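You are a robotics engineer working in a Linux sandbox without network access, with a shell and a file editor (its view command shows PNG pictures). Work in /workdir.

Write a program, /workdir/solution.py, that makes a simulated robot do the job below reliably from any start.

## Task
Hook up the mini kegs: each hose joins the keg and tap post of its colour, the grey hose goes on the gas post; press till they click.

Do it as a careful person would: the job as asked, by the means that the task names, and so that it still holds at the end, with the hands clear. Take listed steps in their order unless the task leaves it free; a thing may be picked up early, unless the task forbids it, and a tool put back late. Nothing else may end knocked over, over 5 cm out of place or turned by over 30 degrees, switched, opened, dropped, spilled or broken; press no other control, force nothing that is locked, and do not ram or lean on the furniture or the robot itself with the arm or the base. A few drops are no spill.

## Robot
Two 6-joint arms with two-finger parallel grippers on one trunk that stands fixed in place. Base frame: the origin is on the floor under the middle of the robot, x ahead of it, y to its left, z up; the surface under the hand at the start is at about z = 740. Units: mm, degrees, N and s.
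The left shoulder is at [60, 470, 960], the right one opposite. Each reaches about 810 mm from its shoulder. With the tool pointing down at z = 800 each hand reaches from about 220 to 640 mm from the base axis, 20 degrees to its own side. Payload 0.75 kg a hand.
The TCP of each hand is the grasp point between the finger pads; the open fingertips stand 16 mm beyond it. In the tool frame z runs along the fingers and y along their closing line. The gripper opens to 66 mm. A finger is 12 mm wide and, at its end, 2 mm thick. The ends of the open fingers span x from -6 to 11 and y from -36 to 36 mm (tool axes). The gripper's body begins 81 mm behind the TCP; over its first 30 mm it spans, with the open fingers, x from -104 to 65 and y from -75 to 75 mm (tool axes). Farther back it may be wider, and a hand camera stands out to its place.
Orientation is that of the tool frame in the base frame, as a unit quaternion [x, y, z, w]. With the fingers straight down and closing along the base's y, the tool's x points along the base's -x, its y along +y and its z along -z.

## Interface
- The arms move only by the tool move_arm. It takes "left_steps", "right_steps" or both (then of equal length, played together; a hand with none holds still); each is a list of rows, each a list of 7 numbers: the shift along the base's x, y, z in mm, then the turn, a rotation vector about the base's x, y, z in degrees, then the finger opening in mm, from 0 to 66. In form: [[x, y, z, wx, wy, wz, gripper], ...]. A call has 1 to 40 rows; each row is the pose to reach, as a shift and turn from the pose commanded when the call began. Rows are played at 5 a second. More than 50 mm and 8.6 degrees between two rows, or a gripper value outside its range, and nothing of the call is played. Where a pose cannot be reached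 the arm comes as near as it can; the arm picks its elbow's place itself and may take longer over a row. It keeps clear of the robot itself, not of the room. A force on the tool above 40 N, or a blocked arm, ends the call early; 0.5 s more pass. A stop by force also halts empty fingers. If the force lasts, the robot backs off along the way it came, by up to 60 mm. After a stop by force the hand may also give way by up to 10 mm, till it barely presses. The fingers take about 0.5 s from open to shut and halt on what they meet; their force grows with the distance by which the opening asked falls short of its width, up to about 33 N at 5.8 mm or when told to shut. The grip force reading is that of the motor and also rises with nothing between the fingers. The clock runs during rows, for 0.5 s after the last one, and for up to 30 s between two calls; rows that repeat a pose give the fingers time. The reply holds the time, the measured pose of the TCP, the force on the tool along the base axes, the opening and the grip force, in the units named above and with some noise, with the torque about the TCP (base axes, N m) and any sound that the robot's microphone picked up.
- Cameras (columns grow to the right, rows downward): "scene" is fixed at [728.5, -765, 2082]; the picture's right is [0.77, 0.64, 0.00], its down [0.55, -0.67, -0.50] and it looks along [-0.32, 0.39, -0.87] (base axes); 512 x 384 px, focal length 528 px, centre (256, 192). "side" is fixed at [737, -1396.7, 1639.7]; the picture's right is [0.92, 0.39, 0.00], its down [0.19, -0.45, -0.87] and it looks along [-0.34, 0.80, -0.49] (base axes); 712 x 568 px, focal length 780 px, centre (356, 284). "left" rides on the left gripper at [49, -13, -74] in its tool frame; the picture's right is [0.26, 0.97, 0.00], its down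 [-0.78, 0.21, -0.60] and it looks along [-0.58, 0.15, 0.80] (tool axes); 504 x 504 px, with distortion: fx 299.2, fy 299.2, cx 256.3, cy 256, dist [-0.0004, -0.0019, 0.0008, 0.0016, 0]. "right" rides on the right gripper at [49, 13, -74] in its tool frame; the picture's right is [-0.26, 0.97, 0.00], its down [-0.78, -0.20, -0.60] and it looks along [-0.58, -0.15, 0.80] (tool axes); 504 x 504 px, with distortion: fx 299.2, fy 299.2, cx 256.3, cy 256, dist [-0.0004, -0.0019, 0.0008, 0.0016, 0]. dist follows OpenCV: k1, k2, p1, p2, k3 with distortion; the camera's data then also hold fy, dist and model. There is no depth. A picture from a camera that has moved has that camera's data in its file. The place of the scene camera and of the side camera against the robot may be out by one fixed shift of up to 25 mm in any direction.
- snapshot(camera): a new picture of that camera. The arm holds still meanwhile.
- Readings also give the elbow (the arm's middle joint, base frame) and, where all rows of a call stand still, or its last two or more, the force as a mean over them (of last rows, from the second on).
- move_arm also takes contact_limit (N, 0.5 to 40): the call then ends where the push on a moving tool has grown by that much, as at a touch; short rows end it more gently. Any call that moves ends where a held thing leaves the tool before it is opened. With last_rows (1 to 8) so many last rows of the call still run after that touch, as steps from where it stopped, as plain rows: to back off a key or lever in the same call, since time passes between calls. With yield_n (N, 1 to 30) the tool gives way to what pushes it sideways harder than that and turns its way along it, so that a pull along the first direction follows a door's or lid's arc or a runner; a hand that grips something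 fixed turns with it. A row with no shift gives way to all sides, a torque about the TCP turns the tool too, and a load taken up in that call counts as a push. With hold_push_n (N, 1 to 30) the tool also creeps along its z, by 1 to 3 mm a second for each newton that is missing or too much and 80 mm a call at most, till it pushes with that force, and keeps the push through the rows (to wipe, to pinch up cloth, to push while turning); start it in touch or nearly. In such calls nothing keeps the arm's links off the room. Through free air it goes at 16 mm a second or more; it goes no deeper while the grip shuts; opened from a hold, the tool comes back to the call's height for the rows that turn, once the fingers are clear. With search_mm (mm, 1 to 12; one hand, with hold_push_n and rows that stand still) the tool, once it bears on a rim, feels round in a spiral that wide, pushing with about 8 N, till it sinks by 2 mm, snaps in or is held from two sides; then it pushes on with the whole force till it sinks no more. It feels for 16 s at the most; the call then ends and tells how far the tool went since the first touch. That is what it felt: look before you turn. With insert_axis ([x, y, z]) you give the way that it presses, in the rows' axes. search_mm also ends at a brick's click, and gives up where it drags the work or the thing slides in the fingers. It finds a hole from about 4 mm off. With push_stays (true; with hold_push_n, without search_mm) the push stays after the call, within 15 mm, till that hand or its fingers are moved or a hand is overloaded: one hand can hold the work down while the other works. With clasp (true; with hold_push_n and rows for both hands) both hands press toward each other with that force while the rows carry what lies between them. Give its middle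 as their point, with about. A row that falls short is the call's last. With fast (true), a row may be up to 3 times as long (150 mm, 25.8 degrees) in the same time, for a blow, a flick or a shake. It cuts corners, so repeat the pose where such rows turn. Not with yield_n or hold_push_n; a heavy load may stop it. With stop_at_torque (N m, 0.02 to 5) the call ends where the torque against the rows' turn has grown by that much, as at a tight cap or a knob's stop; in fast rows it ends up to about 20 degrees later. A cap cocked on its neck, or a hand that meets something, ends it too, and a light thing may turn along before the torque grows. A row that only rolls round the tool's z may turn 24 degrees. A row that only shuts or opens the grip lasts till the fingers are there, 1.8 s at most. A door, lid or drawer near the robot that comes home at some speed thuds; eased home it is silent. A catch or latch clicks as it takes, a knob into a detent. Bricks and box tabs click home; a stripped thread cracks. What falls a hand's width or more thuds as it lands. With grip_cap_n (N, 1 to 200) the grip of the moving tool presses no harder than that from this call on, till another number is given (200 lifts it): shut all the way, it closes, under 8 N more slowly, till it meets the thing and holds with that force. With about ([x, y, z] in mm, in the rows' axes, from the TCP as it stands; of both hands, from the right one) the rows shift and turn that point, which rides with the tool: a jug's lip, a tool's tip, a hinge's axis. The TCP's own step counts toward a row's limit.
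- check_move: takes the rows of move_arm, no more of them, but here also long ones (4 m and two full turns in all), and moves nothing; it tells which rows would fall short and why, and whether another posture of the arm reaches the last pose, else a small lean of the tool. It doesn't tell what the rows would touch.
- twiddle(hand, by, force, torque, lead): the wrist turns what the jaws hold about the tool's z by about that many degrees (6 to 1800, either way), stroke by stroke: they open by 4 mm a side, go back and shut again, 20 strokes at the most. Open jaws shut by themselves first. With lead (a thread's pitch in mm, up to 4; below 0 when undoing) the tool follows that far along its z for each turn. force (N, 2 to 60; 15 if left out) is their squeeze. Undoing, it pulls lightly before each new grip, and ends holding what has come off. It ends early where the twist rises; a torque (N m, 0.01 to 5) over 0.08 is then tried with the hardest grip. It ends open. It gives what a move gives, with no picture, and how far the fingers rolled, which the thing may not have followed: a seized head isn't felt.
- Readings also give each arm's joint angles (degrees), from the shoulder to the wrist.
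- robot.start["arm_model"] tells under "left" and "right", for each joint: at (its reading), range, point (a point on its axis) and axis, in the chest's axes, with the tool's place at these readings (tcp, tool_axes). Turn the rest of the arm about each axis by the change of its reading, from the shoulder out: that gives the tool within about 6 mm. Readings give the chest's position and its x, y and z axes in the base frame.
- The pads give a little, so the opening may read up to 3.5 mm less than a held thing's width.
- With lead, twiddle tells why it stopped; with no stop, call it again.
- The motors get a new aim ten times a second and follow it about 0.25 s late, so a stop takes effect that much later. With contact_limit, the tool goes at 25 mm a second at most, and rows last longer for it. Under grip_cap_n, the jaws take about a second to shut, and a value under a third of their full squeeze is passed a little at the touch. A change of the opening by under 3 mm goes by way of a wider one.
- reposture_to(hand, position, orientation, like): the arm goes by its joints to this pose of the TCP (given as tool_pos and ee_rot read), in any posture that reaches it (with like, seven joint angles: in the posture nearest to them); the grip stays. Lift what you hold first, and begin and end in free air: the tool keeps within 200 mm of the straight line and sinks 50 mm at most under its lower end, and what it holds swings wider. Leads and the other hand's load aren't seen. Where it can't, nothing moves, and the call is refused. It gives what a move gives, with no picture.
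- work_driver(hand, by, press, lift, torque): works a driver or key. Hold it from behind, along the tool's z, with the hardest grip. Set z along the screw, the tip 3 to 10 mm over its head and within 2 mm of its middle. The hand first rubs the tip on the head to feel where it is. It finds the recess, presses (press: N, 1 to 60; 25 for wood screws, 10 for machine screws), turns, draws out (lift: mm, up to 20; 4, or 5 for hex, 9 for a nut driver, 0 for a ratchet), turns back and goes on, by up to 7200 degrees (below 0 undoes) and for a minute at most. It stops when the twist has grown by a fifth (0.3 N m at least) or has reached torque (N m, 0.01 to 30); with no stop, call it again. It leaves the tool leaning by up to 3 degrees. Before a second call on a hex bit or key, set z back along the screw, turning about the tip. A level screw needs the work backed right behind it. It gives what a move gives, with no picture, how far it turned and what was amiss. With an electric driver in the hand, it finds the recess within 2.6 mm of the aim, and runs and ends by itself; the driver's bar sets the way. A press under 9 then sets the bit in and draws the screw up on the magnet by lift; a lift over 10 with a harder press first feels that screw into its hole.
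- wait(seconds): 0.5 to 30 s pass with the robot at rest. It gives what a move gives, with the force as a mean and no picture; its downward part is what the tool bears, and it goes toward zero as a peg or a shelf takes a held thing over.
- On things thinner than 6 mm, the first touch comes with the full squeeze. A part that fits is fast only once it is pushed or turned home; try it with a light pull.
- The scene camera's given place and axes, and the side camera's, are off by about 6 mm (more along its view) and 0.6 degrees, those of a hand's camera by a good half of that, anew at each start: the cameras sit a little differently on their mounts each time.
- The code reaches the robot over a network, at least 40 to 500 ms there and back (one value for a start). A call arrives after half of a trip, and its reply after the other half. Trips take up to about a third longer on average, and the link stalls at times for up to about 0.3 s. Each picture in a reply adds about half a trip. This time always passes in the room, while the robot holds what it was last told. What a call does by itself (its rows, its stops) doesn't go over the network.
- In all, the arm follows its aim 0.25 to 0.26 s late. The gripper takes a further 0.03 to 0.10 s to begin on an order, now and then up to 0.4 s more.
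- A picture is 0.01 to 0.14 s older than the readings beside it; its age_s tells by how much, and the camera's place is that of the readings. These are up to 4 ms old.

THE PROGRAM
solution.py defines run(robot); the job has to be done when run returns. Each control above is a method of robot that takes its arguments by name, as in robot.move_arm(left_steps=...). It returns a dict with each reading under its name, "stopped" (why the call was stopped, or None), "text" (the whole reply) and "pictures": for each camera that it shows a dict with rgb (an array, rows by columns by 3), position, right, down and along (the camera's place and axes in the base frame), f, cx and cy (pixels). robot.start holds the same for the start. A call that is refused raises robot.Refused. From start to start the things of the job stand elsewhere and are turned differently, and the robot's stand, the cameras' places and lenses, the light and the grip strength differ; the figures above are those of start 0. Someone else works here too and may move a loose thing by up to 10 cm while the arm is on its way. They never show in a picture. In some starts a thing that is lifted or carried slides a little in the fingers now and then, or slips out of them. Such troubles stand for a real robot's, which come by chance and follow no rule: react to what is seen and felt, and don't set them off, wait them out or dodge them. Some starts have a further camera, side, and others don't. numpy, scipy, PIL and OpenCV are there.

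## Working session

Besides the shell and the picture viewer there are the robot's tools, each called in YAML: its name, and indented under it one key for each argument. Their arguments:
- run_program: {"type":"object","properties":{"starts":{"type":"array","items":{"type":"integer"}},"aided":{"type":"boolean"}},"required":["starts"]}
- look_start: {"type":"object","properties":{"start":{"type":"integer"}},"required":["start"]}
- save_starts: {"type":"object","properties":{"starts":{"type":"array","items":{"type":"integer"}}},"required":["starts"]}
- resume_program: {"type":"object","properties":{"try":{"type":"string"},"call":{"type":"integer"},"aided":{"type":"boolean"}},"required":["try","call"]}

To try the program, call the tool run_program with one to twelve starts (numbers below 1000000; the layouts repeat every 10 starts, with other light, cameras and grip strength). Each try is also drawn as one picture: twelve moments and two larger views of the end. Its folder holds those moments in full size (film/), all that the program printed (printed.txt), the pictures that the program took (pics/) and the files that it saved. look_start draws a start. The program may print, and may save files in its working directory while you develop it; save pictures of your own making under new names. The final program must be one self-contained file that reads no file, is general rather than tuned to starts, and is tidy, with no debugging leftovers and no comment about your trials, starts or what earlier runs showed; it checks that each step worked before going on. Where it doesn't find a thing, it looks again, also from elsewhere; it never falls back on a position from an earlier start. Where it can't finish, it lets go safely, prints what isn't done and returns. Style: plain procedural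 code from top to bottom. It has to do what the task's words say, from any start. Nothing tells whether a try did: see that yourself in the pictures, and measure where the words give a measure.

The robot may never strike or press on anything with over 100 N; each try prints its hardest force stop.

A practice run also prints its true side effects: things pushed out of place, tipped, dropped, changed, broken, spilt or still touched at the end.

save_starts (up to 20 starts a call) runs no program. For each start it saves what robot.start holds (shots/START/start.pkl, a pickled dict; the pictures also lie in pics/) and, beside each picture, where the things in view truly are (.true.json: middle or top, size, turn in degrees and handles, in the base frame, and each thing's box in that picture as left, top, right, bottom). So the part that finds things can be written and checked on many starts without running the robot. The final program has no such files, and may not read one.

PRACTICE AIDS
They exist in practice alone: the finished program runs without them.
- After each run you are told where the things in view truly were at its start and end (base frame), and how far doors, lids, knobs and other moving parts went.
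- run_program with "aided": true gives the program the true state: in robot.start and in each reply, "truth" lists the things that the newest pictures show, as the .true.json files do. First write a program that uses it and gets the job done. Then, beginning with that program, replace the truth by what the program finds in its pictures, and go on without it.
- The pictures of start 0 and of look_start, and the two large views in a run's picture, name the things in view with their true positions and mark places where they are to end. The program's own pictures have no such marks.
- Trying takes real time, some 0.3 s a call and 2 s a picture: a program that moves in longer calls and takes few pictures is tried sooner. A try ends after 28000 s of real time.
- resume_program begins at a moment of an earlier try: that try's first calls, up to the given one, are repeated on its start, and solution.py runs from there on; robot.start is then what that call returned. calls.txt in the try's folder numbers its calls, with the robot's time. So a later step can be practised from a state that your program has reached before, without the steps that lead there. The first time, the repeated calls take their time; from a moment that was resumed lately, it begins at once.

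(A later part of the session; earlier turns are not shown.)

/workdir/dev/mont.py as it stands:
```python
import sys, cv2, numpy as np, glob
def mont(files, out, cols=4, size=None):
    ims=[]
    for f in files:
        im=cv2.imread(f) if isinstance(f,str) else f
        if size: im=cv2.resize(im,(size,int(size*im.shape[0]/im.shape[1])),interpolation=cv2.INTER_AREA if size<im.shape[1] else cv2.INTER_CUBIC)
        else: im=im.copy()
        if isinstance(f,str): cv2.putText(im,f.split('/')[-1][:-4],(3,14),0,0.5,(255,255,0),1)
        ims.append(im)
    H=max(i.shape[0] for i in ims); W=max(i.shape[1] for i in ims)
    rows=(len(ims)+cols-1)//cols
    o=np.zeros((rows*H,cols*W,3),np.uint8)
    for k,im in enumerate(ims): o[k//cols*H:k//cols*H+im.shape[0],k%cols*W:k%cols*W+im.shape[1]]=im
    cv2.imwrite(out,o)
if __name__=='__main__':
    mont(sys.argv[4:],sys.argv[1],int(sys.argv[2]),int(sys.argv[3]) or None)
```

```bash
cd /workdir; sed -n 330,650p src/p6_act.py; cat dev/trace.py
```

```text
    """Move a held plug just over the table."""
    place, axes = tool_pose(arm)
    for goal in (place + 3 * UP, place + change / 2 + 3 * UP, place + change + 3 * UP, place + change):
        if not holds(arm) or settle(work, arm, (goal, axes), (5, 2), 2) == np.inf:
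            break


def draw_hose(work, arm, place):
    """Move a held hose to a place in short steps; where it snags, stop and ease off."""
    for step in straight(tool_pose(arm), (place, tool_pose(arm)[1]), 20.0):
        if settle(work, arm, step, (99, 99), 1) > 12:
            shift(work, arm, tool_pose(arm)[0] - step[0])
            return


def fetch(work, job):
    """Lift a plug by its hose and lay it on the open table."""
    arm, pose, level = job['arm'], job['pose'], np.array([1, 1, 0])
    make_room(work, arm)
    work['fetched'].append(job['key'])
    work['failed'].append(pose)
    for other in work['plugs']:
        other['fresh'] = False
    arm['grip'] = OPENING
    if not travel(work, arm, retreat(pose, 62)):
        return
    if settle(work, arm, retreat(pose, 32), (2, 5), 3) < 8 and settle(work, arm, (pose[0] - UP, pose[1]), (2, 1.2), 3) < 8:
        set_grip(work, arm, 0.0)
    if 1.5 < arm['opening'] < 13:
        draw_hose(work, arm, pose[0] * level + job['top'] * UP)
        draw_hose(work, arm, job['last'] * level + tool_pose(arm)[0][2] * UP)
        last = tool_pose(arm)[0] * level + job['last'][2] * UP
        if pose_cost(arm, (last, pose[1]), obstacles(work, job['plug'])) < np.inf:
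            draw_hose(work, arm, last)
        expect(work, job['plug'], dict(place=(last + job['dangle']) * level + TABLE * UP, axis=UP, barb=pose[1][:, 1]))
    let_go(work, arm)


def sag_of(arm):
    """How far the joints' commands lead them through the arm's own weight."""
    return inverse(arm, arm['command']) - inverse(arm, arm['read']) - arm['slack']


def push(work, arm, point, sag, force):
    """Bear on a point with a force, following where the plug has led the hand; tells whether that went smoothly."""
    bend = deflection(arm, point, force)
    pose = forward(arm, inverse(arm, arm['read']) + sag + bend + np.clip(3 * bend, -SLACK, SLACK))
    return not play(work['robot'], work['arms'], {arm['hand']: straight(arm['command'], pose, 9.0)})['stopped']


def press(work, arm, pose, post):
    """Lower a held plug that hovers over its post onto it, and press; tells whether the hand got far enough down."""
    def offset():
        return tool_pose(arm)[0] - pose[0]

    def lower(distance):
        steer(work['robot'], work['arms'], arm, (tool_pose(arm)[0] - distance * UP, tool_pose(arm)[1]), 5.0)

    steer(work['robot'], work['arms'], arm, (pose[0] + 22 * UP, pose[1]), 5.0)
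    sag = sag_of(arm)
    steer(work['robot'], work['arms'], arm, (pose[0] + 8 * UP, pose[1]), 5.0)
    if offset()[2] > 15:
        lower(6)
    if offset()[2] > 15:
        return False
    lower(offset()[2] - 1)
    for force in (7, 12, 17, 21):
        if (arm['clicked'] or not holds(arm) or not push(work, arm, post + 10 * UP, sag, -force * UP)
                or not -2.5 < offset()[2] < 12.5 or np.linalg.norm(offset()[:2]) > 7):
            break
    push(work, arm, post + 10 * UP, sag, np.zeros(3))
    return offset()[2] < 11


def bear_on_cap(work, arm, pose, top, barb):
    """Press with fingertips that stand just over a cap. The hose tips a plug towards its barb: push against that, and sway."""
    sag = sag_of(arm)
    steer(work['robot'], work['arms'], arm, (pose[0] - 4 * UP, pose[1]), 5.0)
    for step, (force, sway) in enumerate(CAP_PUSHES):
        miss = (pose[0] - tool_pose(arm)[0]) * [1, 1, 0]
        side = miss + min(0.1 * (step + 1), 0.35) * force * towards(heading(-barb) + sway)
        side /= max(1, np.linalg.norm(side) / (0.42 * force))
        if arm['clicked'] or np.linalg.norm(miss) > 7 or not push(work, arm, top, sag, side - force * UP):
            break
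    push(work, arm, top, sag, np.zeros(3))


def press_cap(work, plug, rise):
    """Press a plug that stands about `rise` too high on its post home with the shut fingertips; tells whether it clicked."""
    def pose_on(top, azimuth, lean):
        return top - leaning(azimuth, lean) @ [3.2 + 5 * np.sign(lean), 0, 16], leaning(azimuth, lean)

    solids, ways = obstacles(work), []
    for arm in work['arms'].values():
        arm['clicked'] = False
        for way in [(azimuth, lean) for azimuth in range(0, 360, 15) for lean in (-10, 10, 25, 40)]:
            pose = pose_on(plug['place'] + CAP[1] * UP, *way)
            if (cost := pose_cost(arm, pose, solids)) < np.inf:
                ways.append((cost + abs(way[1]) / 30 + np.abs(joints_for(arm, pose) - arm['joints']).max() / 150, arm, way, pose))
    for _, arm, way, pose in sorted(ways, key=lambda way: way[0])[:8:7]:
        make_room(work, arm)
        arm['grip'] = OPENING
        if not travel(work, arm, retreat(pose, 45)):
            continue
        settle(work, arm, (pose[0] + 22 * (UP + unit(pose[1][:, 0] * [1, 1, 0])), pose[1]), (6, 6), 2)
        place, axis, quality = fit_plug([look(work['robot'], arm)], plug['colour'], plug['place'] + rise * UP, UP, (9, 9, 3, 6, 6), 6.0)
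        if quality < 0.33:
            continue
        top = place + CAP[1] * axis - 2.5 * plug['barb'] * [1, 1, 0]
        pose = pose_on(top, *way)
        set_grip(work, arm, 0.0)
        if settle(work, arm, (pose[0] + 8 * UP, pose[1]), (1.2, 3), 4) < 5:
            bear_on_cap(work, arm, pose, top, plug['barb'])
        shift(work, arm, 40 * UP)
        set_grip(work, arm, OPENING)
        if any(arm['clicked'] for arm in work['arms'].values()):
            return True
    return False


def sight_post(work, arm, held, key, pose):
    """Hover near a post with its plug; returns how the plug sits in the hand and where the post is, or None."""
    post, back = work['posts'][key], unit(pose[1][:, 0] * [1, 1, 0])
    high, low = (pose[0] + 58 * UP - 10 * back, pose[1]), (pose[0] + 34 * UP + 18 * back, pose[1])
    if not travel(work, arm, retreat(pose, 60) if joints_for(arm, high) is None else high, held):
        return None
    for closer in (False, True):
        if not holds(arm) or closer and settle(work, arm, low, (4, 4), 2) == np.inf:
            return None
        view = look(work['robot'], arm)
        seen = fit_in_hand(view, held)
        if seen is None and by_collar(held):
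            return None
        held = seen or held
        carried = in_room(held, view['tool'])
        covers = [rims(carried['place'], carried['axis'], part, 1.5) for part in (COLLAR, BODY)]
        place, quality = fit_post([view], key[1], post, (5, 5, 2), 5.0, covers)
        if quality > 0.5 or angle_between(carried['axis'], UP) > 15:
            return held, place if quality > 0.5 else post
    return held, post


def stands_on(plug, post):
    return plug['place'][2] - post[2] < 11 and gap(plug, dict(place=post + 5 * UP, axis=UP)) < 11 and angle_between(plug['axis'], UP) < 13


def connect(work, arm, held, key):
    """Carry a held plug to its post and press it on; returns the hold, and whether the plug is on."""
    nudges = [0.0, -3.5, 3.5]
    for _ in range(6):
        cost, azimuth = best_seat(work, arm, held, key, {})
        if cost == np.inf or not holds(arm) or not nudges or arm['snags'] > 1:
            break
        sighted = sight_post(work, arm, held, key, upright_pose(held, work['posts'][key], azimuth))
        if sighted is None:
            continue
        held, post = sighted
        carried = in_room(held, tool_pose(arm))
        target = post + nudges[0] * unit(np.cross(tool_pose(arm)[1][:, 1], UP))
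        pose = upright_pose(held, target, heading(carried['barb']))
        if angle_between(carried['axis'], UP) > 15 or pose_cost(arm, pose, without_post(obstacles(work), post)) == np.inf:
            continue
        if settle(work, arm, (pose[0] + 30 * UP, pose[1]), (1.0, 4), 5) > 6 or not holds(arm):
            continue
        if press(work, arm, pose, target):
            seen = fit_in_hand(look(work['robot'], arm), held) if holds(arm) and not arm['clicked'] else None
            if seen is None or stands_on(in_room(seen, tool_pose(arm)), post):
                return seen or held, True
            held = seen
        nudges = nudges[1:]
        settle(work, arm, (pose[0] + 40 * UP, pose[1]), (5, 12), 2)
    return held, False


def finish(work, job, held):
    """Lift a plug that the fingers hold, and take it to its post or, failing that, to a better place."""
    arm, plug, key, on = job['arm'], job['plug'], job['key'], False
    shift(work, arm, 65 * UP)
    arm['clicked'] = False
    if holds(arm):
        held = fit_in_hand(look(work['robot'], arm), held) or held
    if holds(arm) and job['kind'] == 'seat':
        held, on = connect(work, arm, held, key)
        work['refused'] += [key] * (holds(arm) and not on)
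    if on:
        left, post = in_room(held, tool_pose(arm)), work['posts'][key]
        plug = work['seated'][key] = dict(left, place=post, axis=UP)
        let_go(work, arm)
        plug['clicked'] = arm['clicked'] or press_cap(work, plug, np.clip(left['place'][2] - post[2], 3, 9))
        if not plug['clicked']:
            check_post(work, key, views_around(work, middle(plug)))
        return
    if holds(arm):
        held = put_down(work, arm, held, plug, key)
        work['stood'].append(key)
    leave(work, arm, held, plug)


def do_job(work, job):
    if job['kind'] == 'fetch':
        fetch(work, job)
        return
    held = take(work, job)
    if held is None:
        work['failed'].append(job['pose'])
        return
    towed = [other for other in work['plugs'] if post_for(work, other) == work['towed'].get(job['key'], [None])[0]]
    work['plugs'] = [other for other in work['plugs'] if other is not job['plug']]
    if job['kind'] == 'slide':
        slide(work, job['arm'], job['change'])
        work['slid'].append(job['key'])
        work['towed'].pop(job['frees'], None)
        leave(work, job['arm'], held, job['plug'])
    else:
        finish(work, job, held)
    for plug in towed if job['key'] in work['seated'] else ():
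        expect(work, plug, dict(plug, place=work['posts'][job['key']] - row_axes(work['posts']) @ [50, 0, 30]))


def check_post(work, key, views):
    """A plug that has come off its post counts as loose again, as does one that will not click and sits badly or has failed before."""
    post = work['posts'][key]
    views = seeing(views, post + 22 * UP)
    if len(views) < 2:
        return
    plug, before = plug_on(views, key[1], post), work['seated'].pop(key, {})
    if plug['merit'] < (0.12 if before else 0.27):
        return
    rise, clicked = plug['place'][2] - post[2], before.get('clicked', False)
    work['seated'][key] = dict(plug, place=post, axis=UP, checked=True)
    if not clicked or rise > 3:
        clicked = press_cap(work, work['seated'][key], max(rise, 3)) or (clicked and rise < 5)
    work['seated'][key]['clicked'] = clicked
    if not clicked and (rise > 2.5 or plug['merit'] < 0.3 or angle_between(plug['axis'], UP) > 5 or 'checked' in before):
        del work['seated'][key]
        work['plugs'].append(plug)
        work['refused'].append(key)
        trace_hoses(work, views, [plug])


def check_posts(work, keys):
    views = []
    for arm in work['arms'].values():
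        arm['popped'] = False
    for key in sorted(keys, key=lambda key: work['posts'][key][1]):
        post = work['posts'][key]
        if len(seeing(views, post + 22 * UP, 310)) < 3:
            views = views_around(work, post + 22 * UP)
        check_post(work, key, views)


# ---------------------------------------------------------------- the job

def get_ready(robot):
    """Calibrate the arms and find the posts and plugs; None if that fails even after a second look."""
    arms, views = {hand: make_arm(robot.start, hand) for hand in HANDS}, []
    for _ in range(2):
        views += survey(robot, arms)
        posts = find_posts(views) if calibrate(arms, views) else {}
        if len(posts) == 7:
            work = dict(robot=robot, arms=arms, posts=posts, fixed=fixed_solids(posts), plugs=[], seated={},
                        towed={}, snags=[], failed=[], stood=[], slid=[], fetched=[], refused=[])
            take_stock(work, views)
            return work
    return None


def connect_all(work, overview):
    """Do one job after the other till no plug is left that a hand can do anything with."""
    given_up, jobs, looks, stalled = len(work['posts']), 0, 0, False
    for _ in range(100):
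        missing = sum(loose_counts(work).values()) - len(work['plugs'])
        unseen = [plug for plug in work['plugs'] if 'hose' not in plug]
        if is_stuck(work) or jobs > 22:
            return
        if any(arm['popped'] for arm in work['arms'].values()):
            check_posts(work, work['seated'])
        elif unseen:
            inspect(work, unseen[0])
        elif missing > given_up:
            overview, given_up = search(work), len(work['posts'])
        elif missing and overview:
            job = next((job for plug in strays(work, overview) if (job := plan_fetch(work, plug, 32.0))), None)
            overview = None
            if job:
                fetch(work, job)
                given_up = missing - 1
        elif (job := plan_slide(work) or choose_job(work)) is None:
            if stalled or not work['plugs']:
                return
            # No hand gets at the plugs that are left: treat them as strays, which are drawn out by their hoses.
            overview, given_up, stalled, work['plugs'] = search(work), len(work['posts']), True, []
        elif not job['plug']['fresh'] and looks < 6:
            inspect(work, job['plug'])
            looks += 1
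        else:
            do_job(work, job)
            overview, given_up, jobs, looks, stalled = None, missing, jobs + 1, 0, False


def run(robot):
    work = get_ready(robot)
    if work is None:
        print('Nothing is hooked up: the posts were not found.')
        return
    for attempt in range(3):
        connect_all(work, search(work) if attempt else None)
        check_posts(work, work['posts'])
        if not loose_counts(work) or is_stuck(work):
            break
    make_room(work)
    faults = [f"{colour} {kind}: {'no click heard' if (kind, colour) in work['seated'] else 'not hooked up'}"
              for kind, colour in work['posts'] if not work['seated'].get((kind, colour), {}).get('clicked')]
    print('; '.join(faults) or 'All plugs have clicked home.')


# ---- development trace
import time as _time, pickle as _pickle
np.set_printoptions(precision=1, suppress=True, linewidth=220)
_LOG = open('dbg.txt', 'w'); _S = dict(clock=0, pic=0, t0=_time.time(), views=[])
def _log(*a): print('%4.0f' % _S['clock'], *a, file=_LOG, flush=True)
def _pl(p): return '%s%s t%.0f b%.0f m%.2f' % (p['colour'][0:3], np.round(middle(p)).astype(int), angle_between(p['axis'], UP), heading(p['barb']), p.get('merit', 0))
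def _hd(h): return None if h is None else 'pad%s lean%.0f roll%.1f' % (np.array([np.cross(h['axis'], PAD - h['place'])[1], h['place'][1], (PAD - h['place']) @ h['axis']]), np.degrees(np.arctan2(-h['axis'][0], -h['axis'][2])), np.degrees(h['axis'][1]))
def _wrap(name, after):
    inner = globals()[name]
    def outer(*a, **k):
        t = _time.process_time(); r = inner(*a, **k); after(r, _time.process_time() - t, *a, **k); return r
    globals()[name] = outer
def _play(r, t, robot, arms, paths, **k):
    _S['clock'] = r['clock']
    if r['clock'] > 2600: raise RuntimeError('dev clock cap')
    if r['stopped'] or r.get('heard', 'snap') != 'snap': _log('    !', list(paths), str(r['stopped']).replace('the force on the tool passed its limit at', '').replace('stopped in ', '').replace('; the commanded pose is now the measured one', '').split('(the read')[0], r.get('heard'), 'TEXT' * ('snap' in r['text'] or 'click' in r['text']), *['%s %s' % (tool_pose(arms[h])[0], arms[h]['opening']) for h in paths])
    if r['stopped'] or 'thud' in str(r.get('heard')) or 'pop' in str(r.get('heard')):
        cv2.imwrite('stop%d.jpg' % _S['clock'], robot.snapshot(camera='scene')['pictures']['scene']['rgb'][..., ::-1]) if _S.get('scene', 1) else 0
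    if _S.get('press'):
        a, p, post = _S['press']; near = [x for x in r.get('truth') or [] if 'plug' in x['name'] and np.linalg.norm(x['centre'] - post - 25 * UP) < 45]
        _S['trace'].append('%.0f/%.0fN%s%s' % ((tool_pose(a)[0] - p[0])[2], a['force'][2], '<%.0f,t%.0f>' % (near[0]['centre'][2] - (941 if post[2] > 870 else 845), near[0]['tilt']) + ('(%.0f,%.0f)' % tuple((tool_pose(a)[0] - p[0])[:2]) if _S.get('cap') is not None else '') if near else '', '*' * (r.get('heard') == 'snap')))
_wrap('play', _play)
def _look(r, t, robot, arm):
    _S['views'].append({k: v for k, v in r.items()}); r['n'] = _S['views'][-1]['n'] = _S['pic']; _S['pic'] += 1
    _S['views'][-1]['truth'] = _S.get('truth'); _S['views'][-1]['clock'] = _S['clock']
    _S['views'][-1]['rgb'] = cv2.imencode('.jpg', r['rgb'], [1, 96])[1]
_wrap('look', _look)
def _ready(r, t, robot):
    _S['work'] = r
    if r:
        for v in _S['views']: place_view(r['arms'][v['hand']], v)
        _log('ready %.0fs' % t, {k[0][0] + k[1][0]: np.round(p).astype(int).tolist() for k, p in r['posts'].items()})
_wrap('get_ready', _ready)
_wrap('take_stock', lambda r, t, work, views, *a, **k: _log(' stock %.1fs' % t, [v['n'] for v in views][-3:], '; '.join(_pl(p) for p in work['plugs'] if p['views'] and any(p['views'][0] is v for v in views)), '| all', len(work['plugs'])))
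_wrap('trace_hoses', lambda r, t, work, views, plugs: _log('  hoses', *['%s n%d lead%.0f w%.0f c%d;' % (p['colour'][:3], len(p['hose']), p['lead'], bearings(p, p['hose'])[-1], len(p['cloud'])) for p in plugs]))
def _job(r, t, work):
    if r and r['plug']['fresh']: _log('JOB %.1fs' % t, r['kind'].upper(), *r['key'], r['arm']['hand'], r.get('grasp') or (r['pose'][0], r['top'], r['last']), '%.1f' % r['cost'], _pl(r['plug']), r.get('change', ''), {k[1]: int(wrap(v[1])) for k, v in work['towed'].items() if k not in work['seated']} or '')
_wrap('choose_job', lambda r, t, work: _job(r, t, work) if r or not work['plugs'] else _log('JOB None', [_pl(p) for p in work['plugs']]))
_wrap('plan_slide', _job)
_wrap('fetch', lambda r, t, work, j: _log(' FETCHED', j['key'], j['arm']['hand'], '%.1f' % j['cost'], 'hidden', j['plug'].get('hidden'), 'at', j['pose'][0], 'lean %.0f' % angle_between(j['pose'][1][:, 2], -UP), 'top %.0f' % j['top'], j['last'], j['dangle']))
_wrap('draw_hose', lambda r, t, work, arm, place: _log('  draw', place, 'off', tool_pose(arm)[0] - place, arm['opening'], arm['force']))
_wrap('travel', lambda r, t, work, arm, goal, *a, **k: None if r else _log('  travel FAILED', goal[0], tool_pose(arm)[0]))
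_wrap('settle', lambda r, t, work, arm, goal, within, tries: _log('  settle off', goal[0] - tool_pose(arm)[0], within) if r > min(np.hypot(*within) + .5, 12) else None)
_wrap('fit_plug', lambda r, t, views, c, place, axis, spread, *a: _log('  refit #%d' % views[0]['n'], r[0] - place, 'q%.2f' % r[2]) if spread[0] == 9 else None)
_wrap('fit_plug', lambda r, t, *a: _S.update(q=_S.get('q', [0])[-1:] + [r[2]]))
_wrap('set_grip', lambda r, t, work, arm, o: _log('  grip %.1f' % arm['opening']) if o == 0 and _S.get('cap') is None else None)
_wrap('take', lambda r, t, *a: r or _log('  take FAILED'))
def _hand(r, t, view, held):
    _log('  hand #%d open%.1f' % (view['n'], view['opening']), _hd(r), 'q%.2f %.2f' % tuple(_S['q'][-2:])); _S['views'][view['n']].update(prior=held, fit=r)
_wrap('fit_in_hand', _hand)
_wrap('fit_post', lambda r, t, views, c, place, *a: _log('  post', r[0] - place, 'q%.2f' % r[1]) if a else None)
_wrap('leave', lambda r, t, work, arm, *a: _log('  LEFT' if arm['grip'] else '  LOST', _pl(work['plugs'][-1])))
_wrap('shed_hose', lambda r, t, work, arm: _log('SHED', arm['hand']))
_wrap('back_out', lambda r, t, work, arm, path: _log('  BACKED', arm['hand'], tool_pose(arm)[0], 'stops %.1f' % arm['stops']))
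_wrap('search', lambda r, t, *a: _log('SEARCHED'))
_wrap('plug_on', lambda r, t, views, c, post: r['merit'] > .1 and _log(' on', c, post.astype(int), [v['n'] for v in views], r and '%s t%.0f m%.2f' % (r['place'] - post, angle_between(r['axis'], UP), r['merit'])))
_press_cap = press_cap
def press_cap(work, plug, rise):
    _S['cap'], _S['trace'] = plug['place'], []
    r = _press_cap(work, plug, rise); _S['cap'] = None
    _log('  CAP', r, '%.0f' % rise, ' '.join(_S['trace'])); return r
_push = push
def push(work, arm, point, sag, force):
    if _S.get('cap') is not None: _S['press'] = (arm, (point - tool_pose(arm)[1] @ [3.2 - 5 * np.sign(tool_pose(arm)[1][2, 0]), 0, 16], 0), _S['cap'])
    r = _push(work, arm, point, sag, force)
    if _S.get('cap') is not None:
        if not force.any(): _S['trace'].append('%s %s|' % (arm['hand'][0], (tool_pose(arm)[0] - _S['press'][1][0])[:2]))
        _S['press'] = None
    return r
_press = press
def press(work, arm, pose, *a):
    _S['press'], _S['trace'] = (arm, pose, a[0]), []
    r = _press(work, arm, pose, *a); _S['press'] = None
    _log('  PRESS', 'ok' if arm['clicked'] else 'ON' if r else 'MISS', 'b%.0f' % heading(_S['barb'](pose)), ' '.join(_S['trace'][(3 if arm['clicked'] else 1):]), (tool_pose(arm)[0] - pose[0])[:2], 'n%d' % len(_S['trace'])); return r
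_wrap('upright_pose', lambda r, t, held, *a: _S.update(barb=lambda pose: pose[1] @ held['barb']))
class _Proxy:
    def __init__(s, r): s.r = r
    def __getattr__(s, n): return getattr(s.r, n)
    def snapshot(s, **k):
        r = s.r.snapshot(**k); _S['truth'] = r.get('truth')
        if r.get('heard'): _log('    ! snapshot heard', r['heard'])
        return r
_run = run
def run(robot):
    try: _run(_Proxy(robot))
    finally:
        w = _S.get('work') or {}
        _log('END real %.0fs pics %d seated %d' % (_time.time() - _S['t0'], _S['pic'], len(w.get('seated', []))))
        _pickle.dump((w.get('arms'), w.get('posts'), _S['views']), open('views.pkl', 'wb'))
```

```bash
cd /workdir; cat src/p1_arm.py; cat dev/story.sh dev/t60.py dev/t58.py dev/t59.py; ls runs | tail -30
```

```text
# ---------------------------------------------------------------- the arms

JOINTS = [0, 1, 3, 4, 5, 6]
# How far each joint's command runs ahead before friction lets the joint follow.
SLACK = np.array([0.12, 0.7, 0.22, 0.2, 0.15, 0.1])
STIFFNESS = np.array([5.0, 5.0, 5.5, 1.5, 1.5, 1.5])  # N m per degree


def make_arm(start, hand):
    """Link lengths, camera mount and running state of one arm."""
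    model = start['arm_model'][hand]
    points, joints = np.array(model['point']), np.array(model['at'])[JOINTS]
    sign = np.sign(model['axis'][0][2])
    upper = points[3] - points[1]
    arm = dict(hand=hand, sign=sign, shoulder=points[1] + start['chest position'],
               upper=np.linalg.norm(upper), fore=np.linalg.norm(points[5] - points[3]),
               tool=np.linalg.norm(model['tcp'] - points[5]),
               crank=np.degrees(np.arctan2(upper @ towards(sign * joints[0]), upper[2])) - joints[1],
               limits=np.array(model['range'])[JOINTS], error=np.zeros(12), slack=np.zeros(6), gain=np.ones(3),
               grip=66.0, clicked=False, popped=False, stops=0.0, snags=0)
    take_readings(arm, start)
    arm['command'] = arm['read']
    picture, axes = start['pictures'][hand], np.array(model['tool_axes']).T
    arm['mount'] = (axes.T @ (picture['position'] - arm['read'][0]), square(axes.T @ picture_axes(picture)))
    return arm


def square(matrix):
    u, _, v = np.linalg.svd(matrix)
    return u @ v


def picture_axes(picture):
    return square(np.array([picture['right'], picture['down'], picture['along']]).T)


def take_readings(arm, reply):
    hand = arm['hand']
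    arm['read'] = (np.array(reply[hand + '_tool_pos'], float), Rotation.from_quat(reply[hand + '_ee_rot']).as_matrix())
    arm['joints'] = np.array(reply[hand + '_joint angles'])[JOINTS]
    arm['force'] = np.array(reply[hand + '_contact_force'], float)
    arm['opening'] = reply[hand + '_opening']


def forward(arm, q):
    """Tool pose at the joint angles q."""
    sign = arm['sign']
    base = rot_z(sign * q[0])
    fore = base @ rot_y(q[1] + q[2])
    axes = fore @ rot_z(sign * q[3]) @ rot_y(q[4]) @ rot_z(sign * q[5])
    elbow = arm['shoulder'] + arm['upper'] * (base @ rot_y(q[1] + arm['crank']))[:, 2]
    return elbow + arm['fore'] * fore[:, 2] + arm['tool'] * axes[:, 2], axes


def inverse(arm, pose):
    """Joint angles for a tool pose, with the elbow up and the wrist bent down; None where the arm is too short."""
    sign, upper, fore = arm['sign'], arm['upper'], arm['fore']
    wrist = pose[0] - arm['tool'] * pose[1][:, 2] - arm['shoulder']
    span = np.linalg.norm(wrist)
    if not 100 < span < upper + fore - 1:
        return None
    elbow = np.degrees(np.arccos((span ** 2 - upper ** 2 - fore ** 2) / (2 * upper * fore)))
    rise = np.degrees(np.arctan2(np.hypot(*wrist[:2]), wrist[2])
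                      - np.arccos((span ** 2 + upper ** 2 - fore ** 2) / (2 * span * upper)))
    rest = (rot_z(heading(wrist)) @ rot_y(rise + elbow)).T @ pose[1]
    roll, pitch = heading(rest[:, 2]), np.degrees(np.arccos(np.clip(rest[2, 2], -1, 1)))
    spin = heading([-rest[2, 0], rest[2, 1]])
    return np.array([sign * heading(wrist), rise - arm['crank'], elbow + arm['crank'], sign * roll, pitch, sign * spin])


def corrected(arm, pose, q, error=None):
    """The true tool pose that belongs to a read pose taken at about the joint angles q."""
    error = arm['error'] if error is None else error
    (p0, r0), (p1, r1) = forward(arm, q), forward(arm, q + error[:6])
    change = r1 @ r0.T
    return p1 + change @ (pose[0] - p0), change @ pose[1]


def tool_pose(arm):
    return corrected(arm, arm['read'], arm['joints'])


def joints_for(arm, pose):
    """Joint readings that bring the tool truly to a pose, or None if it is not well within reach."""
    q = inverse(arm, pose)
    if q is None:
        return None
    q = q - arm['error'][:6]
    inside = np.all(q > arm['limits'][:, 0] + 4) and np.all(q < arm['limits'][:, 1] - 4)
    return q if inside and q[2] > arm['crank'] + 16 and q[4] > 14 else None


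def rows_through(arm, poses, grip):
    here = arm['command']
    return [[*map(float, p - here[0]), *map(float, turn_vector(r @ here[1].T)), float(grip)] for p, r in poses]


def play(robot, arms, paths):
    """Send the hands named in `paths` through their read poses, one row each; returns the last reply."""
    count = max(len(path) for path in paths.values())
    paths = {hand: path + path[-1:] * (count - len(path)) for hand, path in paths.items()}
    for first in range(0, count, 40):
        parts = {hand: path[first:first + 40] for hand, path in paths.items()}
        steps = {hand + '_steps': rows_through(arms[hand], part, arms[hand]['grip']) for hand, part in parts.items()}
        reply = robot.move_arm(**steps)
        if 'out of reach' in reply['text']:
            reply = dict(reply, stopped='out of reach')
        for arm in arms.values():
            take_readings(arm, reply)
        for hand, part in parts.items():
            arm = arms[hand]
            last = [q for pose in [arm['command'], *part][-5:] if (q := inverse(arm, pose)) is not None]
            for change in np.diff(last, axis=0) if last else ():
                arm['slack'] = np.clip(arm['slack'] + change, -SLACK, SLACK)
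            arm['command'] = arm['read'] if reply['stopped'] else part[-1]
            arm['clicked'] |= any(sound in str(reply.get('heard')) for sound in ('snap', 'click'))
            arm['popped'] |= 'pop' in str(reply.get('heard'))
        if reply['stopped']:
            break
    return reply


def straight(first, last, step=30.0):
    """Poses along a straight line, without the first."""
    shift, change = last[0] - first[0], turn_vector(last[1] @ first[1].T)
    count = int(max(1, np.ceil(np.linalg.norm(shift) / step), np.ceil(np.linalg.norm(change) / 8.2)))
    return [(first[0] + shift * k / count, turn(change * k / count) @ first[1]) for k in range(1, count + 1)]


def by_joints(arm, goals, step=35.0):
    """Read poses that take the arm through the joint angles in `goals`, the more slowly the more often it has been stopped."""
    step = max(step / (1 + 0.7 * arm['stops']), 8.0)
    first, swing = inverse(arm, arm['command']), min(6.5, step / 3.5)
    first = arm['joints'] if first is None else first
    path = [arm['command']]
    for begin, goal in zip([first, *goals], goals):
        knots = path[-1:] + [forward(arm, q) for q in np.linspace(begin, goal, 61)[1:]]
        cost = np.cumsum([max(np.linalg.norm(b[0] - a[0]) / step, np.linalg.norm(turn_vector(b[1] @ a[1].T)) / swing)
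                          for a, b in zip(knots, knots[1:])])
        count = int(np.ceil(cost[-1] + 1e-6))
        for k in range(1, count + 1):
            path += straight(path[-1], knots[1 + min(59, np.searchsorted(cost, cost[-1] * k / count))], 45.0)
        path += path[-1:]
    return path[1:]


def steer(robot, arms, arm, goal, step=10.0):
    """One move to a true pose near by, which allows for the arm's sag and for the slack in its joints."""
    wanted, now, aim = (inverse(arm, pose) for pose in (goal, arm['read'], arm['command']))
    if wanted is None:
        return None
    wanted = wanted - arm['error'][:6]
    now, aim = (arm['joints'] if q is None else q for q in (now, aim))
    change = wanted - now
    take_up = (np.sign(change) * SLACK - arm['slack']) * ramp(np.abs(change), 0.03, 0.15)
    return play(robot, arms, {arm['hand']: straight(arm['command'], forward(arm, aim + change + take_up), step)})


def deflection(arm, point, force):
    """How far beyond their places the joints must be commanded to exert a force at a point of the tool."""
    place, axes = forward(arm, arm['joints'])
    local = axes.T @ (point - tool_pose(arm)[0])
    moved = [forward(arm, arm['joints'] + change) for change in np.eye(6) * np.degrees(1e-4)]
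    levers = np.array([p + r @ local - place - axes @ local for p, r in moved]) * 10
    return levers @ force / STIFFNESS
#!/bin/bash
grep -E "JOB|PRESS|CAP|LEFT|LOST|FETCHED|!|SEARCH|take FAILED|BACKED|SHED" /workdir/runs/$1*/dbg.txt | grep -v "JOB.*FETCH" | awk -v a=${2:-0} -v b=${3:-9999} '$1>=a && $1<=b' | sed -E 's/JOB [0-9.]+s //; s/(PRESS [a-zA-Z]+ b[-0-9]+|CAP [a-zA-Z]+ [0-9]+).*/\1/; s/\.[0-9]([] ])/\1/g; s/ +/ /g; s/(FETCHED.*) lean.*top [0-9]+ (\[[^]]*\]).*/\1 to \2/; s/[(),\x27]//g' | cut -c1-${4:-120}
exec(open('/workdir/dev/lib.py').read())
arms,posts,V=load_run('051_start220'); fixed=fixed_solids(posts)
seated=[dict(colour='red',place=posts['tap','red'],axis=UP,barb=towards(-25)),dict(colour='blue',place=posts['tap','blue'],axis=UP,barb=towards(135))]
solids=np.concatenate([fixed,*map(plug_solids,seated)])
_pn=plug_near
def plug_near(views,c,spot,solids):
    r=_pn(views,c,spot,solids); print('   try',spot,r and (middle(r),int(angle_between(r['axis'],UP)),len(r['views']),round(r['merit'],2))); return r
for n in (52,78,104,108):
    views=V[n:n+3]; print(n,[v['camera'][0] for v in views])
    find_plugs(views,dict(yellow=1),solids,(-340,-10),(16,44,72,100,128))
    ax=unit(np.array([-.2,.05,1])); pl=np.array([454,-190,840.])-22*ax
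    place,axis,lk=hunt(lambda p,a:plug_scores(views,'yellow',p,a),np.tile(pl,(6,1)),np.tile(ax,(6,1)),3.,8.)
    p2=fit_plug(views,'yellow',place,axis,(5,5,5,12,12)); print('  true start',place+22*axis,round(lk,2),p2[0]+22*p2[1],round(p2[2],2))
exec(open('/workdir/dev/lib.py').read())
arms,posts,V=load_run(sys.argv[1]); t0,t1,step=map(float,sys.argv[2:5])
vs=[v for v in V if t0<=v['clock']<=t1 and v['hand']==(sys.argv[5] if len(sys.argv)>5 else 'right')][::int(step)][:12]
ims=[]
for v in vs:
    im=cv2.resize(bgr(v),(336,336),interpolation=cv2.INTER_AREA); cv2.putText(im,'#%d %ds'%(v['n'],v['clock']),(5,18),0,.6,(255,255,0),2); ims.append(im)
    print(v['n'],int(v['clock']),[(t['name'][:3],np.round(t['centre']).astype(int).tolist(),int(t['tilt'])) for t in v['truth'] or [] if 'plug' in t['name'] and t['centre'][1]<0])
ims+=[ims[0]*0]*(-len(ims)%4)
cv2.imwrite('/workdir/v/a.png',np.vstack([np.hstack(ims[i:i+4]) for i in range(0,len(ims),4)]))
exec(open('/workdir/dev/lib.py').read())
arms,posts,V=load_run(sys.argv[1]); p=np.array([float(x) for x in sys.argv[2].split(',')]); half=float(sys.argv[3]); ims=[]
for n in map(int,sys.argv[4].split(',')):
    im=crop(V[n],p,half,330)[0]; cv2.putText(im,'#%d %ds'%(n,V[n]['clock']),(5,18),0,.6,(255,255,0),2); ims.append(im)
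ims+=[ims[0]*0]*(-len(ims)%4)
cv2.imwrite('/workdir/v/a.png',np.vstack([np.hstack(ims[i:i+4]) for i in range(0,len(ims),4)]))
043_start141
043_start142
044_start130
044_start140
045_start143
045_start144
045_start145
045_start146
045_start150
046_start145
047_start151
047_start152
047_start153
047_start154
047_start160
047_start170
048_start160
049_start160
050_start155
050_start156
050_start157
050_start158
050_start180
050_start190
051_start159
051_start161
051_start162
051_start200
051_start210
051_start220
```

look_start:
  start: 0

```text
clock: 0.0
left_tool_pos: [287.1, 26.2, 1058.9]
left_ee_rot: [0.003, 1.0, 0.008, -0.003]
left_contact_force: [0.2, -0.5, 0.1]
left_torque: [-0.03, -0.02, 0.01]
left_opening: 65.8
left_grip_force: 0.1
left_joint angles: [62.9, 32.8, 0.0, 42.0, 0.0, 106.2, 62.6]
left_elbow: [156.6, 281.7, 1180.4]
right_tool_pos: [278.3, -312.3, 1186.3]
right_ee_rot: [0.0, 1.0, -0.003, -0.005]
right_contact_force: [-0.9, -0.2, 0.4]
right_torque: [-0.01, 0.01, -0.01]
right_opening: 66.1
right_grip_force: 0.1
right_joint angles: [35.8, -11.8, 0.0, 78.2, 0.1, 114.3, 35.7]
right_elbow: [58.5, -475.6, 1265.2]
chest position: [-0.0, -0.1, 960.1]
chest axes: [[1.0, -0.0002, 0.0], [0.0002, 1.0, 0.0], [0.0, 0.0, 1.0]]
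pictures: runs/052_start0/pics/000_scene.png, runs/052_start0/pics/000_right.png, runs/052_start0/pics/000_left.png, runs/052_start0/pics/000_side.png
```

```bash
cd /workdir; for s in 050_start190 051_start200 051_start210 051_start220; do echo == $s; dev/story.sh $s 0 900; done; cat dev/lib.py
```

```text
== 050_start190
 108 STAND tap grey right 26 0 30 0 5 gre[ 338 -366 764] t12 b-39 m0.23 {red: -154 blue: 36}
 140 LEFT gre[ 350 -483 764] t1 b-2 m0.00
 149 SEAT tap blue right 26 0 330 0 0 blu[ 384 -473 762] t7 b84 m0.43 {red: -154 blue: 41}
 168 ! [right] row 9 right hand: the held thing left the tool None [ 410 -318 887] 0.0
 168 LOST blu[ 409 -323 762] t0 b127 m0.00
 195 SLIDE tap grey right 27 -20 225 0 0 gre[ 361 -414 765] t38 b11 m0.37 [-49. -45 0. ] {red: -154 blue: 41}
 217 LEFT gre[ 312 -460 765] t40 b5 m0.00
 226 SEAT tap blue right 27 15 165 0 0 blu[ 348 -465 761] t0 b87 m0.54 
 262 PRESS ON b180
 280 CAP True 3
 295 SEAT keg blue left 27 30 0 0 0 blu[377 112 761] t1 b16 m0.50 
 330 PRESS ok b-105
 380 SEAT keg yellow left 27 15 195 0 0 yel[305 209 762] t1 b-117 m0.59 
 427 PRESS ok b150
 497 SEARCHED
 550 FETCHED tap grey right 10 hidden 0 at [ 304. -523 777] to [ 374 -498 775]
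 574 SEAT tap yellow right 26 0 0 0 0 yel[ 306 -320 762] t1 b-16 m0.57 
 609 PRESS ok b105
 698 SEARCHED
 755 ! [right] out of reach None [ 392 -239 779] 45.6
 757 FETCHED tap red right 10 hidden 1 at [ 400. -237 784] to [ 329 -196. 775]
 814 SEARCHED
 836 SEAT tap red right 8 -55 120 0 7 red[ 437 -280 813] t47 b136 m0.29 
 865 ! [right] row 1 right hand: the held thing left the tool None [ 359 -207 843] 0.1
 868 LOST red[ 356 -211 762] t0 b-63 m0.00
 898 SEAT keg red left 26 45 45 0 3 red[316 238 761] t0 b-171 m0.57 
== 051_start200
 115 STAND tap grey right 26 0 30 0 5 gre[ 338 -366 765] t11 b-38 m0.22 {red: -164 blue: 53}
 155 LEFT gre[ 349 -483 763] t1 b-2 m0.00
 165 SEAT tap blue right 27 15 315 12 3 blu[ 385 -482 763] t12 b96 m0.45 {red: -164 blue: 41}
 199 PRESS ON b135
 219 CAP True 6
 284 SEARCHED
 326 SEAT keg blue left 27 30 15 0 0 blu[376 105 763] t1 b-6 m0.49 {red: -164}
 370 PRESS ok b-120
 394 SEAT tap red right 27 -20 345 0 3 red[ 313 -310 767] t28 b69 m0.60 {red: -164}
 430 PRESS ON b-15
 481 CAP False 9
 545 CAP False 5
 545 SEAT tap red right 26 0 0 0 1 red[ 481 -175 851] t4 b-12 m0.37 {red: -164}
 577 PRESS ON b-14
 599 CAP True 9
 662 SEARCHED
 724 FETCHED tap yellow right 11 hidden 0 at [341 -61 763] to [346 -68 797]
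 790 SEARCHED
 842 FETCHED tap yellow right 14 hidden 0 at [328. -83 768] to [339 -92 797]
 890 SEARCHED
== 051_start210
 112 STAND tap grey right 26 0 30 0 5 gre[ 336 -366 765] t11 b-37 m0.22 {red: -163 blue: 56}
 151 LEFT gre[ 348 -482 764] t0 b-2 m0.00
 176 SEAT tap blue right 27 15 15 0 2 blu[ 377 -382 761] t0 b76 m0.53 {red: -163 blue: 56}
 212 PRESS ok b135
 277 SEARCHED
 314 SEAT keg blue left 27 30 0 0 0 blu[376 184 763] t1 b43 m0.53 {red: -163}
 349 PRESS ok b-105
 421 FETCHED tap red right 15 hidden None at [ 335 -181 756] to [337 -88 802]
 468 FETCHED tap red right 14 hidden None at [ 349 -102. 814] to [ 330 -239 775]
 478 STAND tap red right 9 45 0 0 9 red[ 290 -266 760] t73 b98 m0.40 {red: -163}
 525 LEFT red[ 334 -130 764] t0 b-87 m0.00
 589 SEARCHED
 628 SEAT tap red right 26 0 210 -12 6 red[ 339 -130 767] t20 b-107 m0.55 {red: -163}
 676 PRESS ON b15
 723 CAP False 7
 790 CAP False 7
 790 SEAT tap red right 26 0 0 0 2 red[ 480 -175 852] t10 b16 m0.43 {red: -163}
 822 PRESS ON b-14
 873 CAP False 8
== 051_start220
 115 STAND tap grey right 26 0 30 0 5 gre[ 338 -365 764] t11 b-38 m0.25 {red: -161 blue: 51}
 154 LEFT gre[ 349 -461 764] t1 b1 m0.00
 163 SEAT tap blue right 26 0 345 0 1 blu[ 389 -439 760] t0 b78 m0.48 {red: -161 blue: 51}
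 200 PRESS ON b135
 225 CAP True 3
 291 FETCHED tap red right 11 hidden None at [ 307 -244. 768. ] to [ 365 -174 781. ]
 305 SEAT tap red right 26 0 255 0 1 red[ 341 -247 765] t50 b23 m0.55 {red: -161}
 348 PRESS ON b-25
 401 CAP True 6
 465 SEARCHED
 552 FETCHED tap yellow right 11 hidden 0 at [308 -48 932] to [ 342 -134 791]
 600 SEARCHED
 623 SEAT tap yellow right 27 15 315 0 4 yel[ 454 -190 840] t12 b-69 m0.23 
 639 LOST yel[ 455 -194 762] t0 b-74 m0.00
 705 SEARCHED
 730 FETCHED tap yellow left 14 hidden 0 at [320 -60 830] to [ 348 -160 775]
 779 SEARCHED
 808 FETCHED tap yellow right 17 hidden 0 at [318 -58 867] to [ 342 -137 791]
 858 SEARCHED
 892 FETCHED tap yellow right 21 hidden 0 at [305 -43 961] to [ 336 -127 818]
import pickle, sys, glob, time
sys.path.insert(0,'/workdir/dev')
for _f in sorted(glob.glob('/workdir/src/p*.py')): exec(compile(open(_f).read(),_f,'exec'))
from mont import mont
np.set_printoptions(precision=1,suppress=True,linewidth=200)
def unpack(views):
    for v in views: v['rgb']=cv2.imdecode(v['rgb'],1)
    return views
def regain(arms,V):
    for h in HANDS: arms[h]['gain']=colour_gain([v for v in V[:20] if v['hand']==h]); arms[h]['sounds']=[]
    for v in V: v['gain']=arms[v['hand']]['gain']
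def load(n):
    arms,views,truth=pickle.load(open(f'/workdir/cache/survey{n}.pkl','rb'))
    regain(arms,unpack(views)); return arms,views,truth
def true_plugs(truth):
    out=[]
    for t in truth:
        if 'plug' in t['name']:
            b=towards(t['yaw']-90); out.append((t['name'].split()[0],np.array(t['centre'])-4.5*b,t['yaw']-90,t['tilt']))
    return out
def bgr(v): return np.ascontiguousarray(v['rgb'][...,::-1])
def crop(v,p,half=60,size=220):
    px=project(v,p); s=v['focal'][0]/np.linalg.norm(v['camera'][0]-p)*half; k=size/2/s
    M=np.array([[k,0,size/2-px[0]*k],[0,k,size/2-px[1]*k]])
    return cv2.warpAffine(bgr(v),M,(size,size),flags=cv2.INTER_CUBIC),lambda P:(project(v,P)*k+M[:,2])
def draw_plug(im,f,pl,col=(0,255,0)):
    for part in (COLLAR,CAP):
        cv2.polylines(im,[cv2.convexHull((f(rims(pl['place'],pl['axis'],part))*8).astype(np.int32))],True,col,1,cv2.LINE_AA,3)
    if pl.get('barb') is not None:
        b=pl['place']+32*pl['axis']; cv2.polylines(im,[(f(np.array([b+12*pl['barb'],b+35*pl['barb']]))*8).astype(np.int32)],False,(255,0,255),1,cv2.LINE_AA,3)
def load_run(name):
    arms,posts,V=pickle.load(open(glob.glob(f'/workdir/runs/{name}*/views.pkl')[0],'rb'))
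    for v in V: v['rgb']=cv2.imdecode(v['rgb'],1)
    if arms and 'gain' not in arms['left']: regain(arms,V)
    return arms,posts,V
def mark(v,plugs):
    im=bgr(v).copy()
    for p in plugs:
        if project(v,middle(p)).min()>0: draw_plug(im,lambda P:project(v,P),p)
    cv2.putText(im,str(v.get('n','')),(5,20),0,.7,(255,255,0),2)
    return im
HC=[(40,40,255),(0,220,255),(255,120,30),(200,200,200)]
def cloud(P,C,spot,half=110,k=1.5,plugs=()):
    n=int(2*half*k); top=np.zeros((n,n,3),np.uint8)+30; side=np.zeros((int(150*k),n,3),np.uint8)+50
    for i in np.argsort(P[:,2]):
        p=P[i]-spot; cv2.circle(top,(int(n/2-p[1]*k),int(n/2-p[0]*k)),2,tuple(c*(.45+.55*min(1,(P[i,2]-TABLE)/70)) for c in HC[C[i]]),-1)
        cv2.circle(side,(int(n/2-p[1]*k),int(side.shape[0]-(P[i,2]-TABLE)*k-3)),2,HC[C[i]],-1)
    for pl in plugs:
        draw_plug(top,lambda Q:n/2-(Q-spot)[...,1::-1]*k,pl); draw_plug(side,lambda Q:np.stack([n/2-(Q-spot)[...,1]*k,side.shape[0]-3-(Q[...,2]-TABLE)*k],-1),pl)
    return np.vstack([top,side])
```

```bash
cd /workdir; ls runs/052_start0/pics; git status 2>/dev/null | head -3; diff -rq src src_v6
```

```text
000_left.json
000_left.png
000_right.json
000_right.png
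000_scene.json
000_scene.png
000_side.json
000_side.png
Files src/p1_arm.py and src_v6/p1_arm.py differ
Files src/p4_plugs.py and src_v6/p4_plugs.py differ
Files src/p5_plan.py and src_v6/p5_plan.py differ
Files src/p6_act.py and src_v6/p6_act.py differ
```

View /workdir/runs/052_start0/pics/000_right.png

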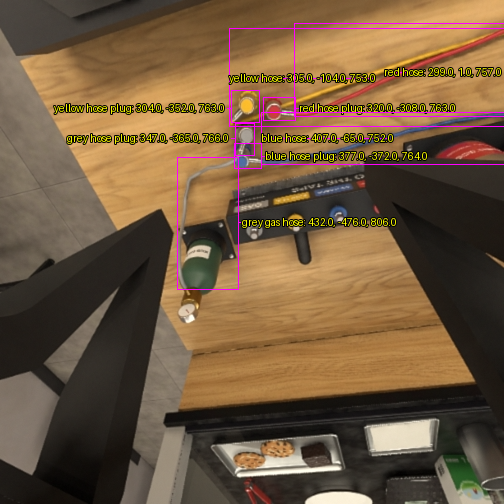

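View /workdir/runs/052_start0/pics/000_side.png

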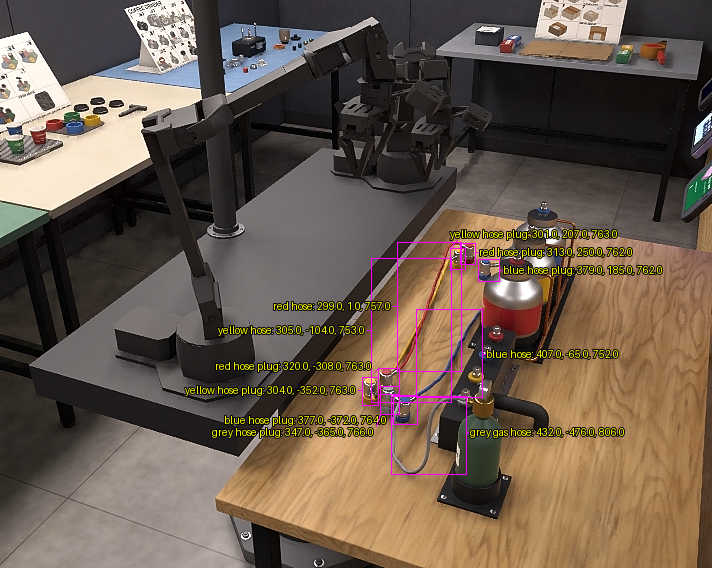

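```bash
cd /workdir; dev/story.sh 050_start190 860 2600; echo; dev/story.sh 050_start180 0 1300; grep -n "^ *\(5[6-9][0-9]\|6[0-9][0-9]\) " runs/050_start190*/dbg.txt | cut -c1-220
```

```text
 865 ! [right] row 1 right hand: the held thing left the tool None [ 359 -207 843] 0.1
 868 LOST red[ 356 -211 762] t0 b-63 m0.00
 898 SEAT keg red left 26 45 45 0 3 red[316 238 761] t0 b-171 m0.57 
 943 PRESS ON b-106
 967 CAP True 4
 984 SEAT tap red right 7 70 15 0 9 red[ 346 -253 754] t95 b36 m0.59 
 998 take FAILED
1013 SEAT tap red right 7 70 15 0 10 red[ 346 -253 754] t94 b38 m0.63 
1036 take FAILED
1052 SEAT tap red right 7 70 15 0 12 red[ 347 -253 754] t93 b38 m0.63 
1075 take FAILED
1092 STAND tap red right 7 -90 180 0 13 red[ 346 -253 754] t94 b37 m0.64 
1118 LEFT red[ 334 -222 754] t90 b-65 m0.00
1169 FETCHED tap red right 13 hidden None at [ 355 -268 788] to [ 375 -166 775]
1184 SEAT tap red right 26 0 0 -12 1 red[ 330 -166 766] t22 b-12 m0.59 
1226 PRESS ok b135
1244 SEAT tap grey right 8 -55 165 0 9 gre[ 317 -474 753] t99 b-39 m0.44 
1280 PRESS ON b-166
1305 CAP True 3

 106 STAND tap grey right 26 0 30 0 6 gre[ 338 -365 764] t12 b-37 m0.26 {red: -150 blue: 34}
 138 LEFT gre[ 350 -483 764] t0 b-2 m0.00
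 147 SEAT tap blue right 27 15 210 0 0 blu[ 386 -486 764] t13 b106 m0.41 {red: -161 blue: 18}
 182 PRESS ON b180
 201 CAP True 3
 221 SEAT tap red right 26 0 0 0 1 red[ 317 -317 761] t0 b86 m0.56 {red: -161 blue: 18}
 252 PRESS ON b45
 300 CAP True 7
 333 SEAT keg blue left 27 30 15 0 0 blu[375 102 764] t1 b-7 m0.51 {red: -161 blue: 18}
 367 PRESS ok b-120
 381 SEAT keg yellow left 27 15 180 0 0 yel[305 176 763] t1 b-143 m0.62 {red: -161 blue: 18}
 422 PRESS ok b150
 490 SEARCHED
 556 FETCHED tap yellow right 13 hidden 25 at [ 517 -182 833] to [ 317 -149 788]
 622 SEARCHED
 662 FETCHED tap yellow right 15 hidden 25 at [ 295 8 1006. ] to [ 363 -165 793]
 706 SEARCHED
 749 FETCHED tap yellow right 20 hidden 91 at [ 462 -136 857] to [ 314 -139 808]
 809 SEARCHED
 884 FETCHED tap grey right 10 hidden 0 at [ 421 -295 819] to [ 385 -320 786]
 993 FETCHED keg red left 14 hidden None at [260 155 861] to [380 28 813]
1004 SEAT keg red right 7 -90 195 0 13 red[368 41 755] t96 b108 m0.46 {red: -161 blue: 18}
1019 take FAILED
1085 SEARCHED
1146 FETCHED keg red right 15 hidden 7 at [363 96 758] to [370 -62 783]
1207 SEARCHED
1248 ! [right] None pop [ 481 -142 890] 2.8
1271 FETCHED tap yellow right 24 hidden 67 at [ 480 -141 854] to [ 335 -151 806]
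1294 SEAT keg red right 27 -20 30 -12 4 red[ 339 -136 761] t1 b33 m0.43 {red: -161 blue: 18}
76: 574  stock 1.0s [96, 97, 98] red[ 326 -272  755] t91 b93 m0.62; yel[ 306 -320  762] t1 b-16 m0.57 | all 4
77: 574   hoses red n41 lead10 w7 c258; yel n41 lead74 w96 c207;
78: 574 JOB 1.3s SEAT tap yellow right (26, 0, 0, 0) 0.3 yel[ 306 -320  762] t1 b-16 m0.57  
79: 586   refit #99 [ 0.1  0.2 -0.3] q0.99
80: 591   grip 23.2
81: 592   hand #100 open23.2 pad[-1.1  0.  24.5] lean-0 roll-0.1 q0.98 1.00
82: 599   hand #101 open23.2 pad[-1.   0.1 24.4] lean0 roll-0.3 q0.98 1.00
83: 599   post [0.4 0.3 0.9] q1.00
84: 609   PRESS ok b105 4/12N<4,t1> 4/14N<4,t1> 3/17N<4,t1> -1/17N<0,t1>* -1/-2N<0,t1> [ 0.4 -0.6] n8
85: 628  stock 0.9s [102, 103, 104] red[317 247 762] t0 b159 m0.58 | all 3
86: 628   hoses red n41 lead53 w112 c69;
87: 649  stock 1.1s [105, 106, 107]  | all 2
88: 649   hoses
89: 698  stock 3.5s [125, 126, 127] red[ 434 -280  809] t47 b134 m0.25; gre[ 317 -474  754] t94 b-180 m0.43 | all 3
90: 698 SEARCHED
```

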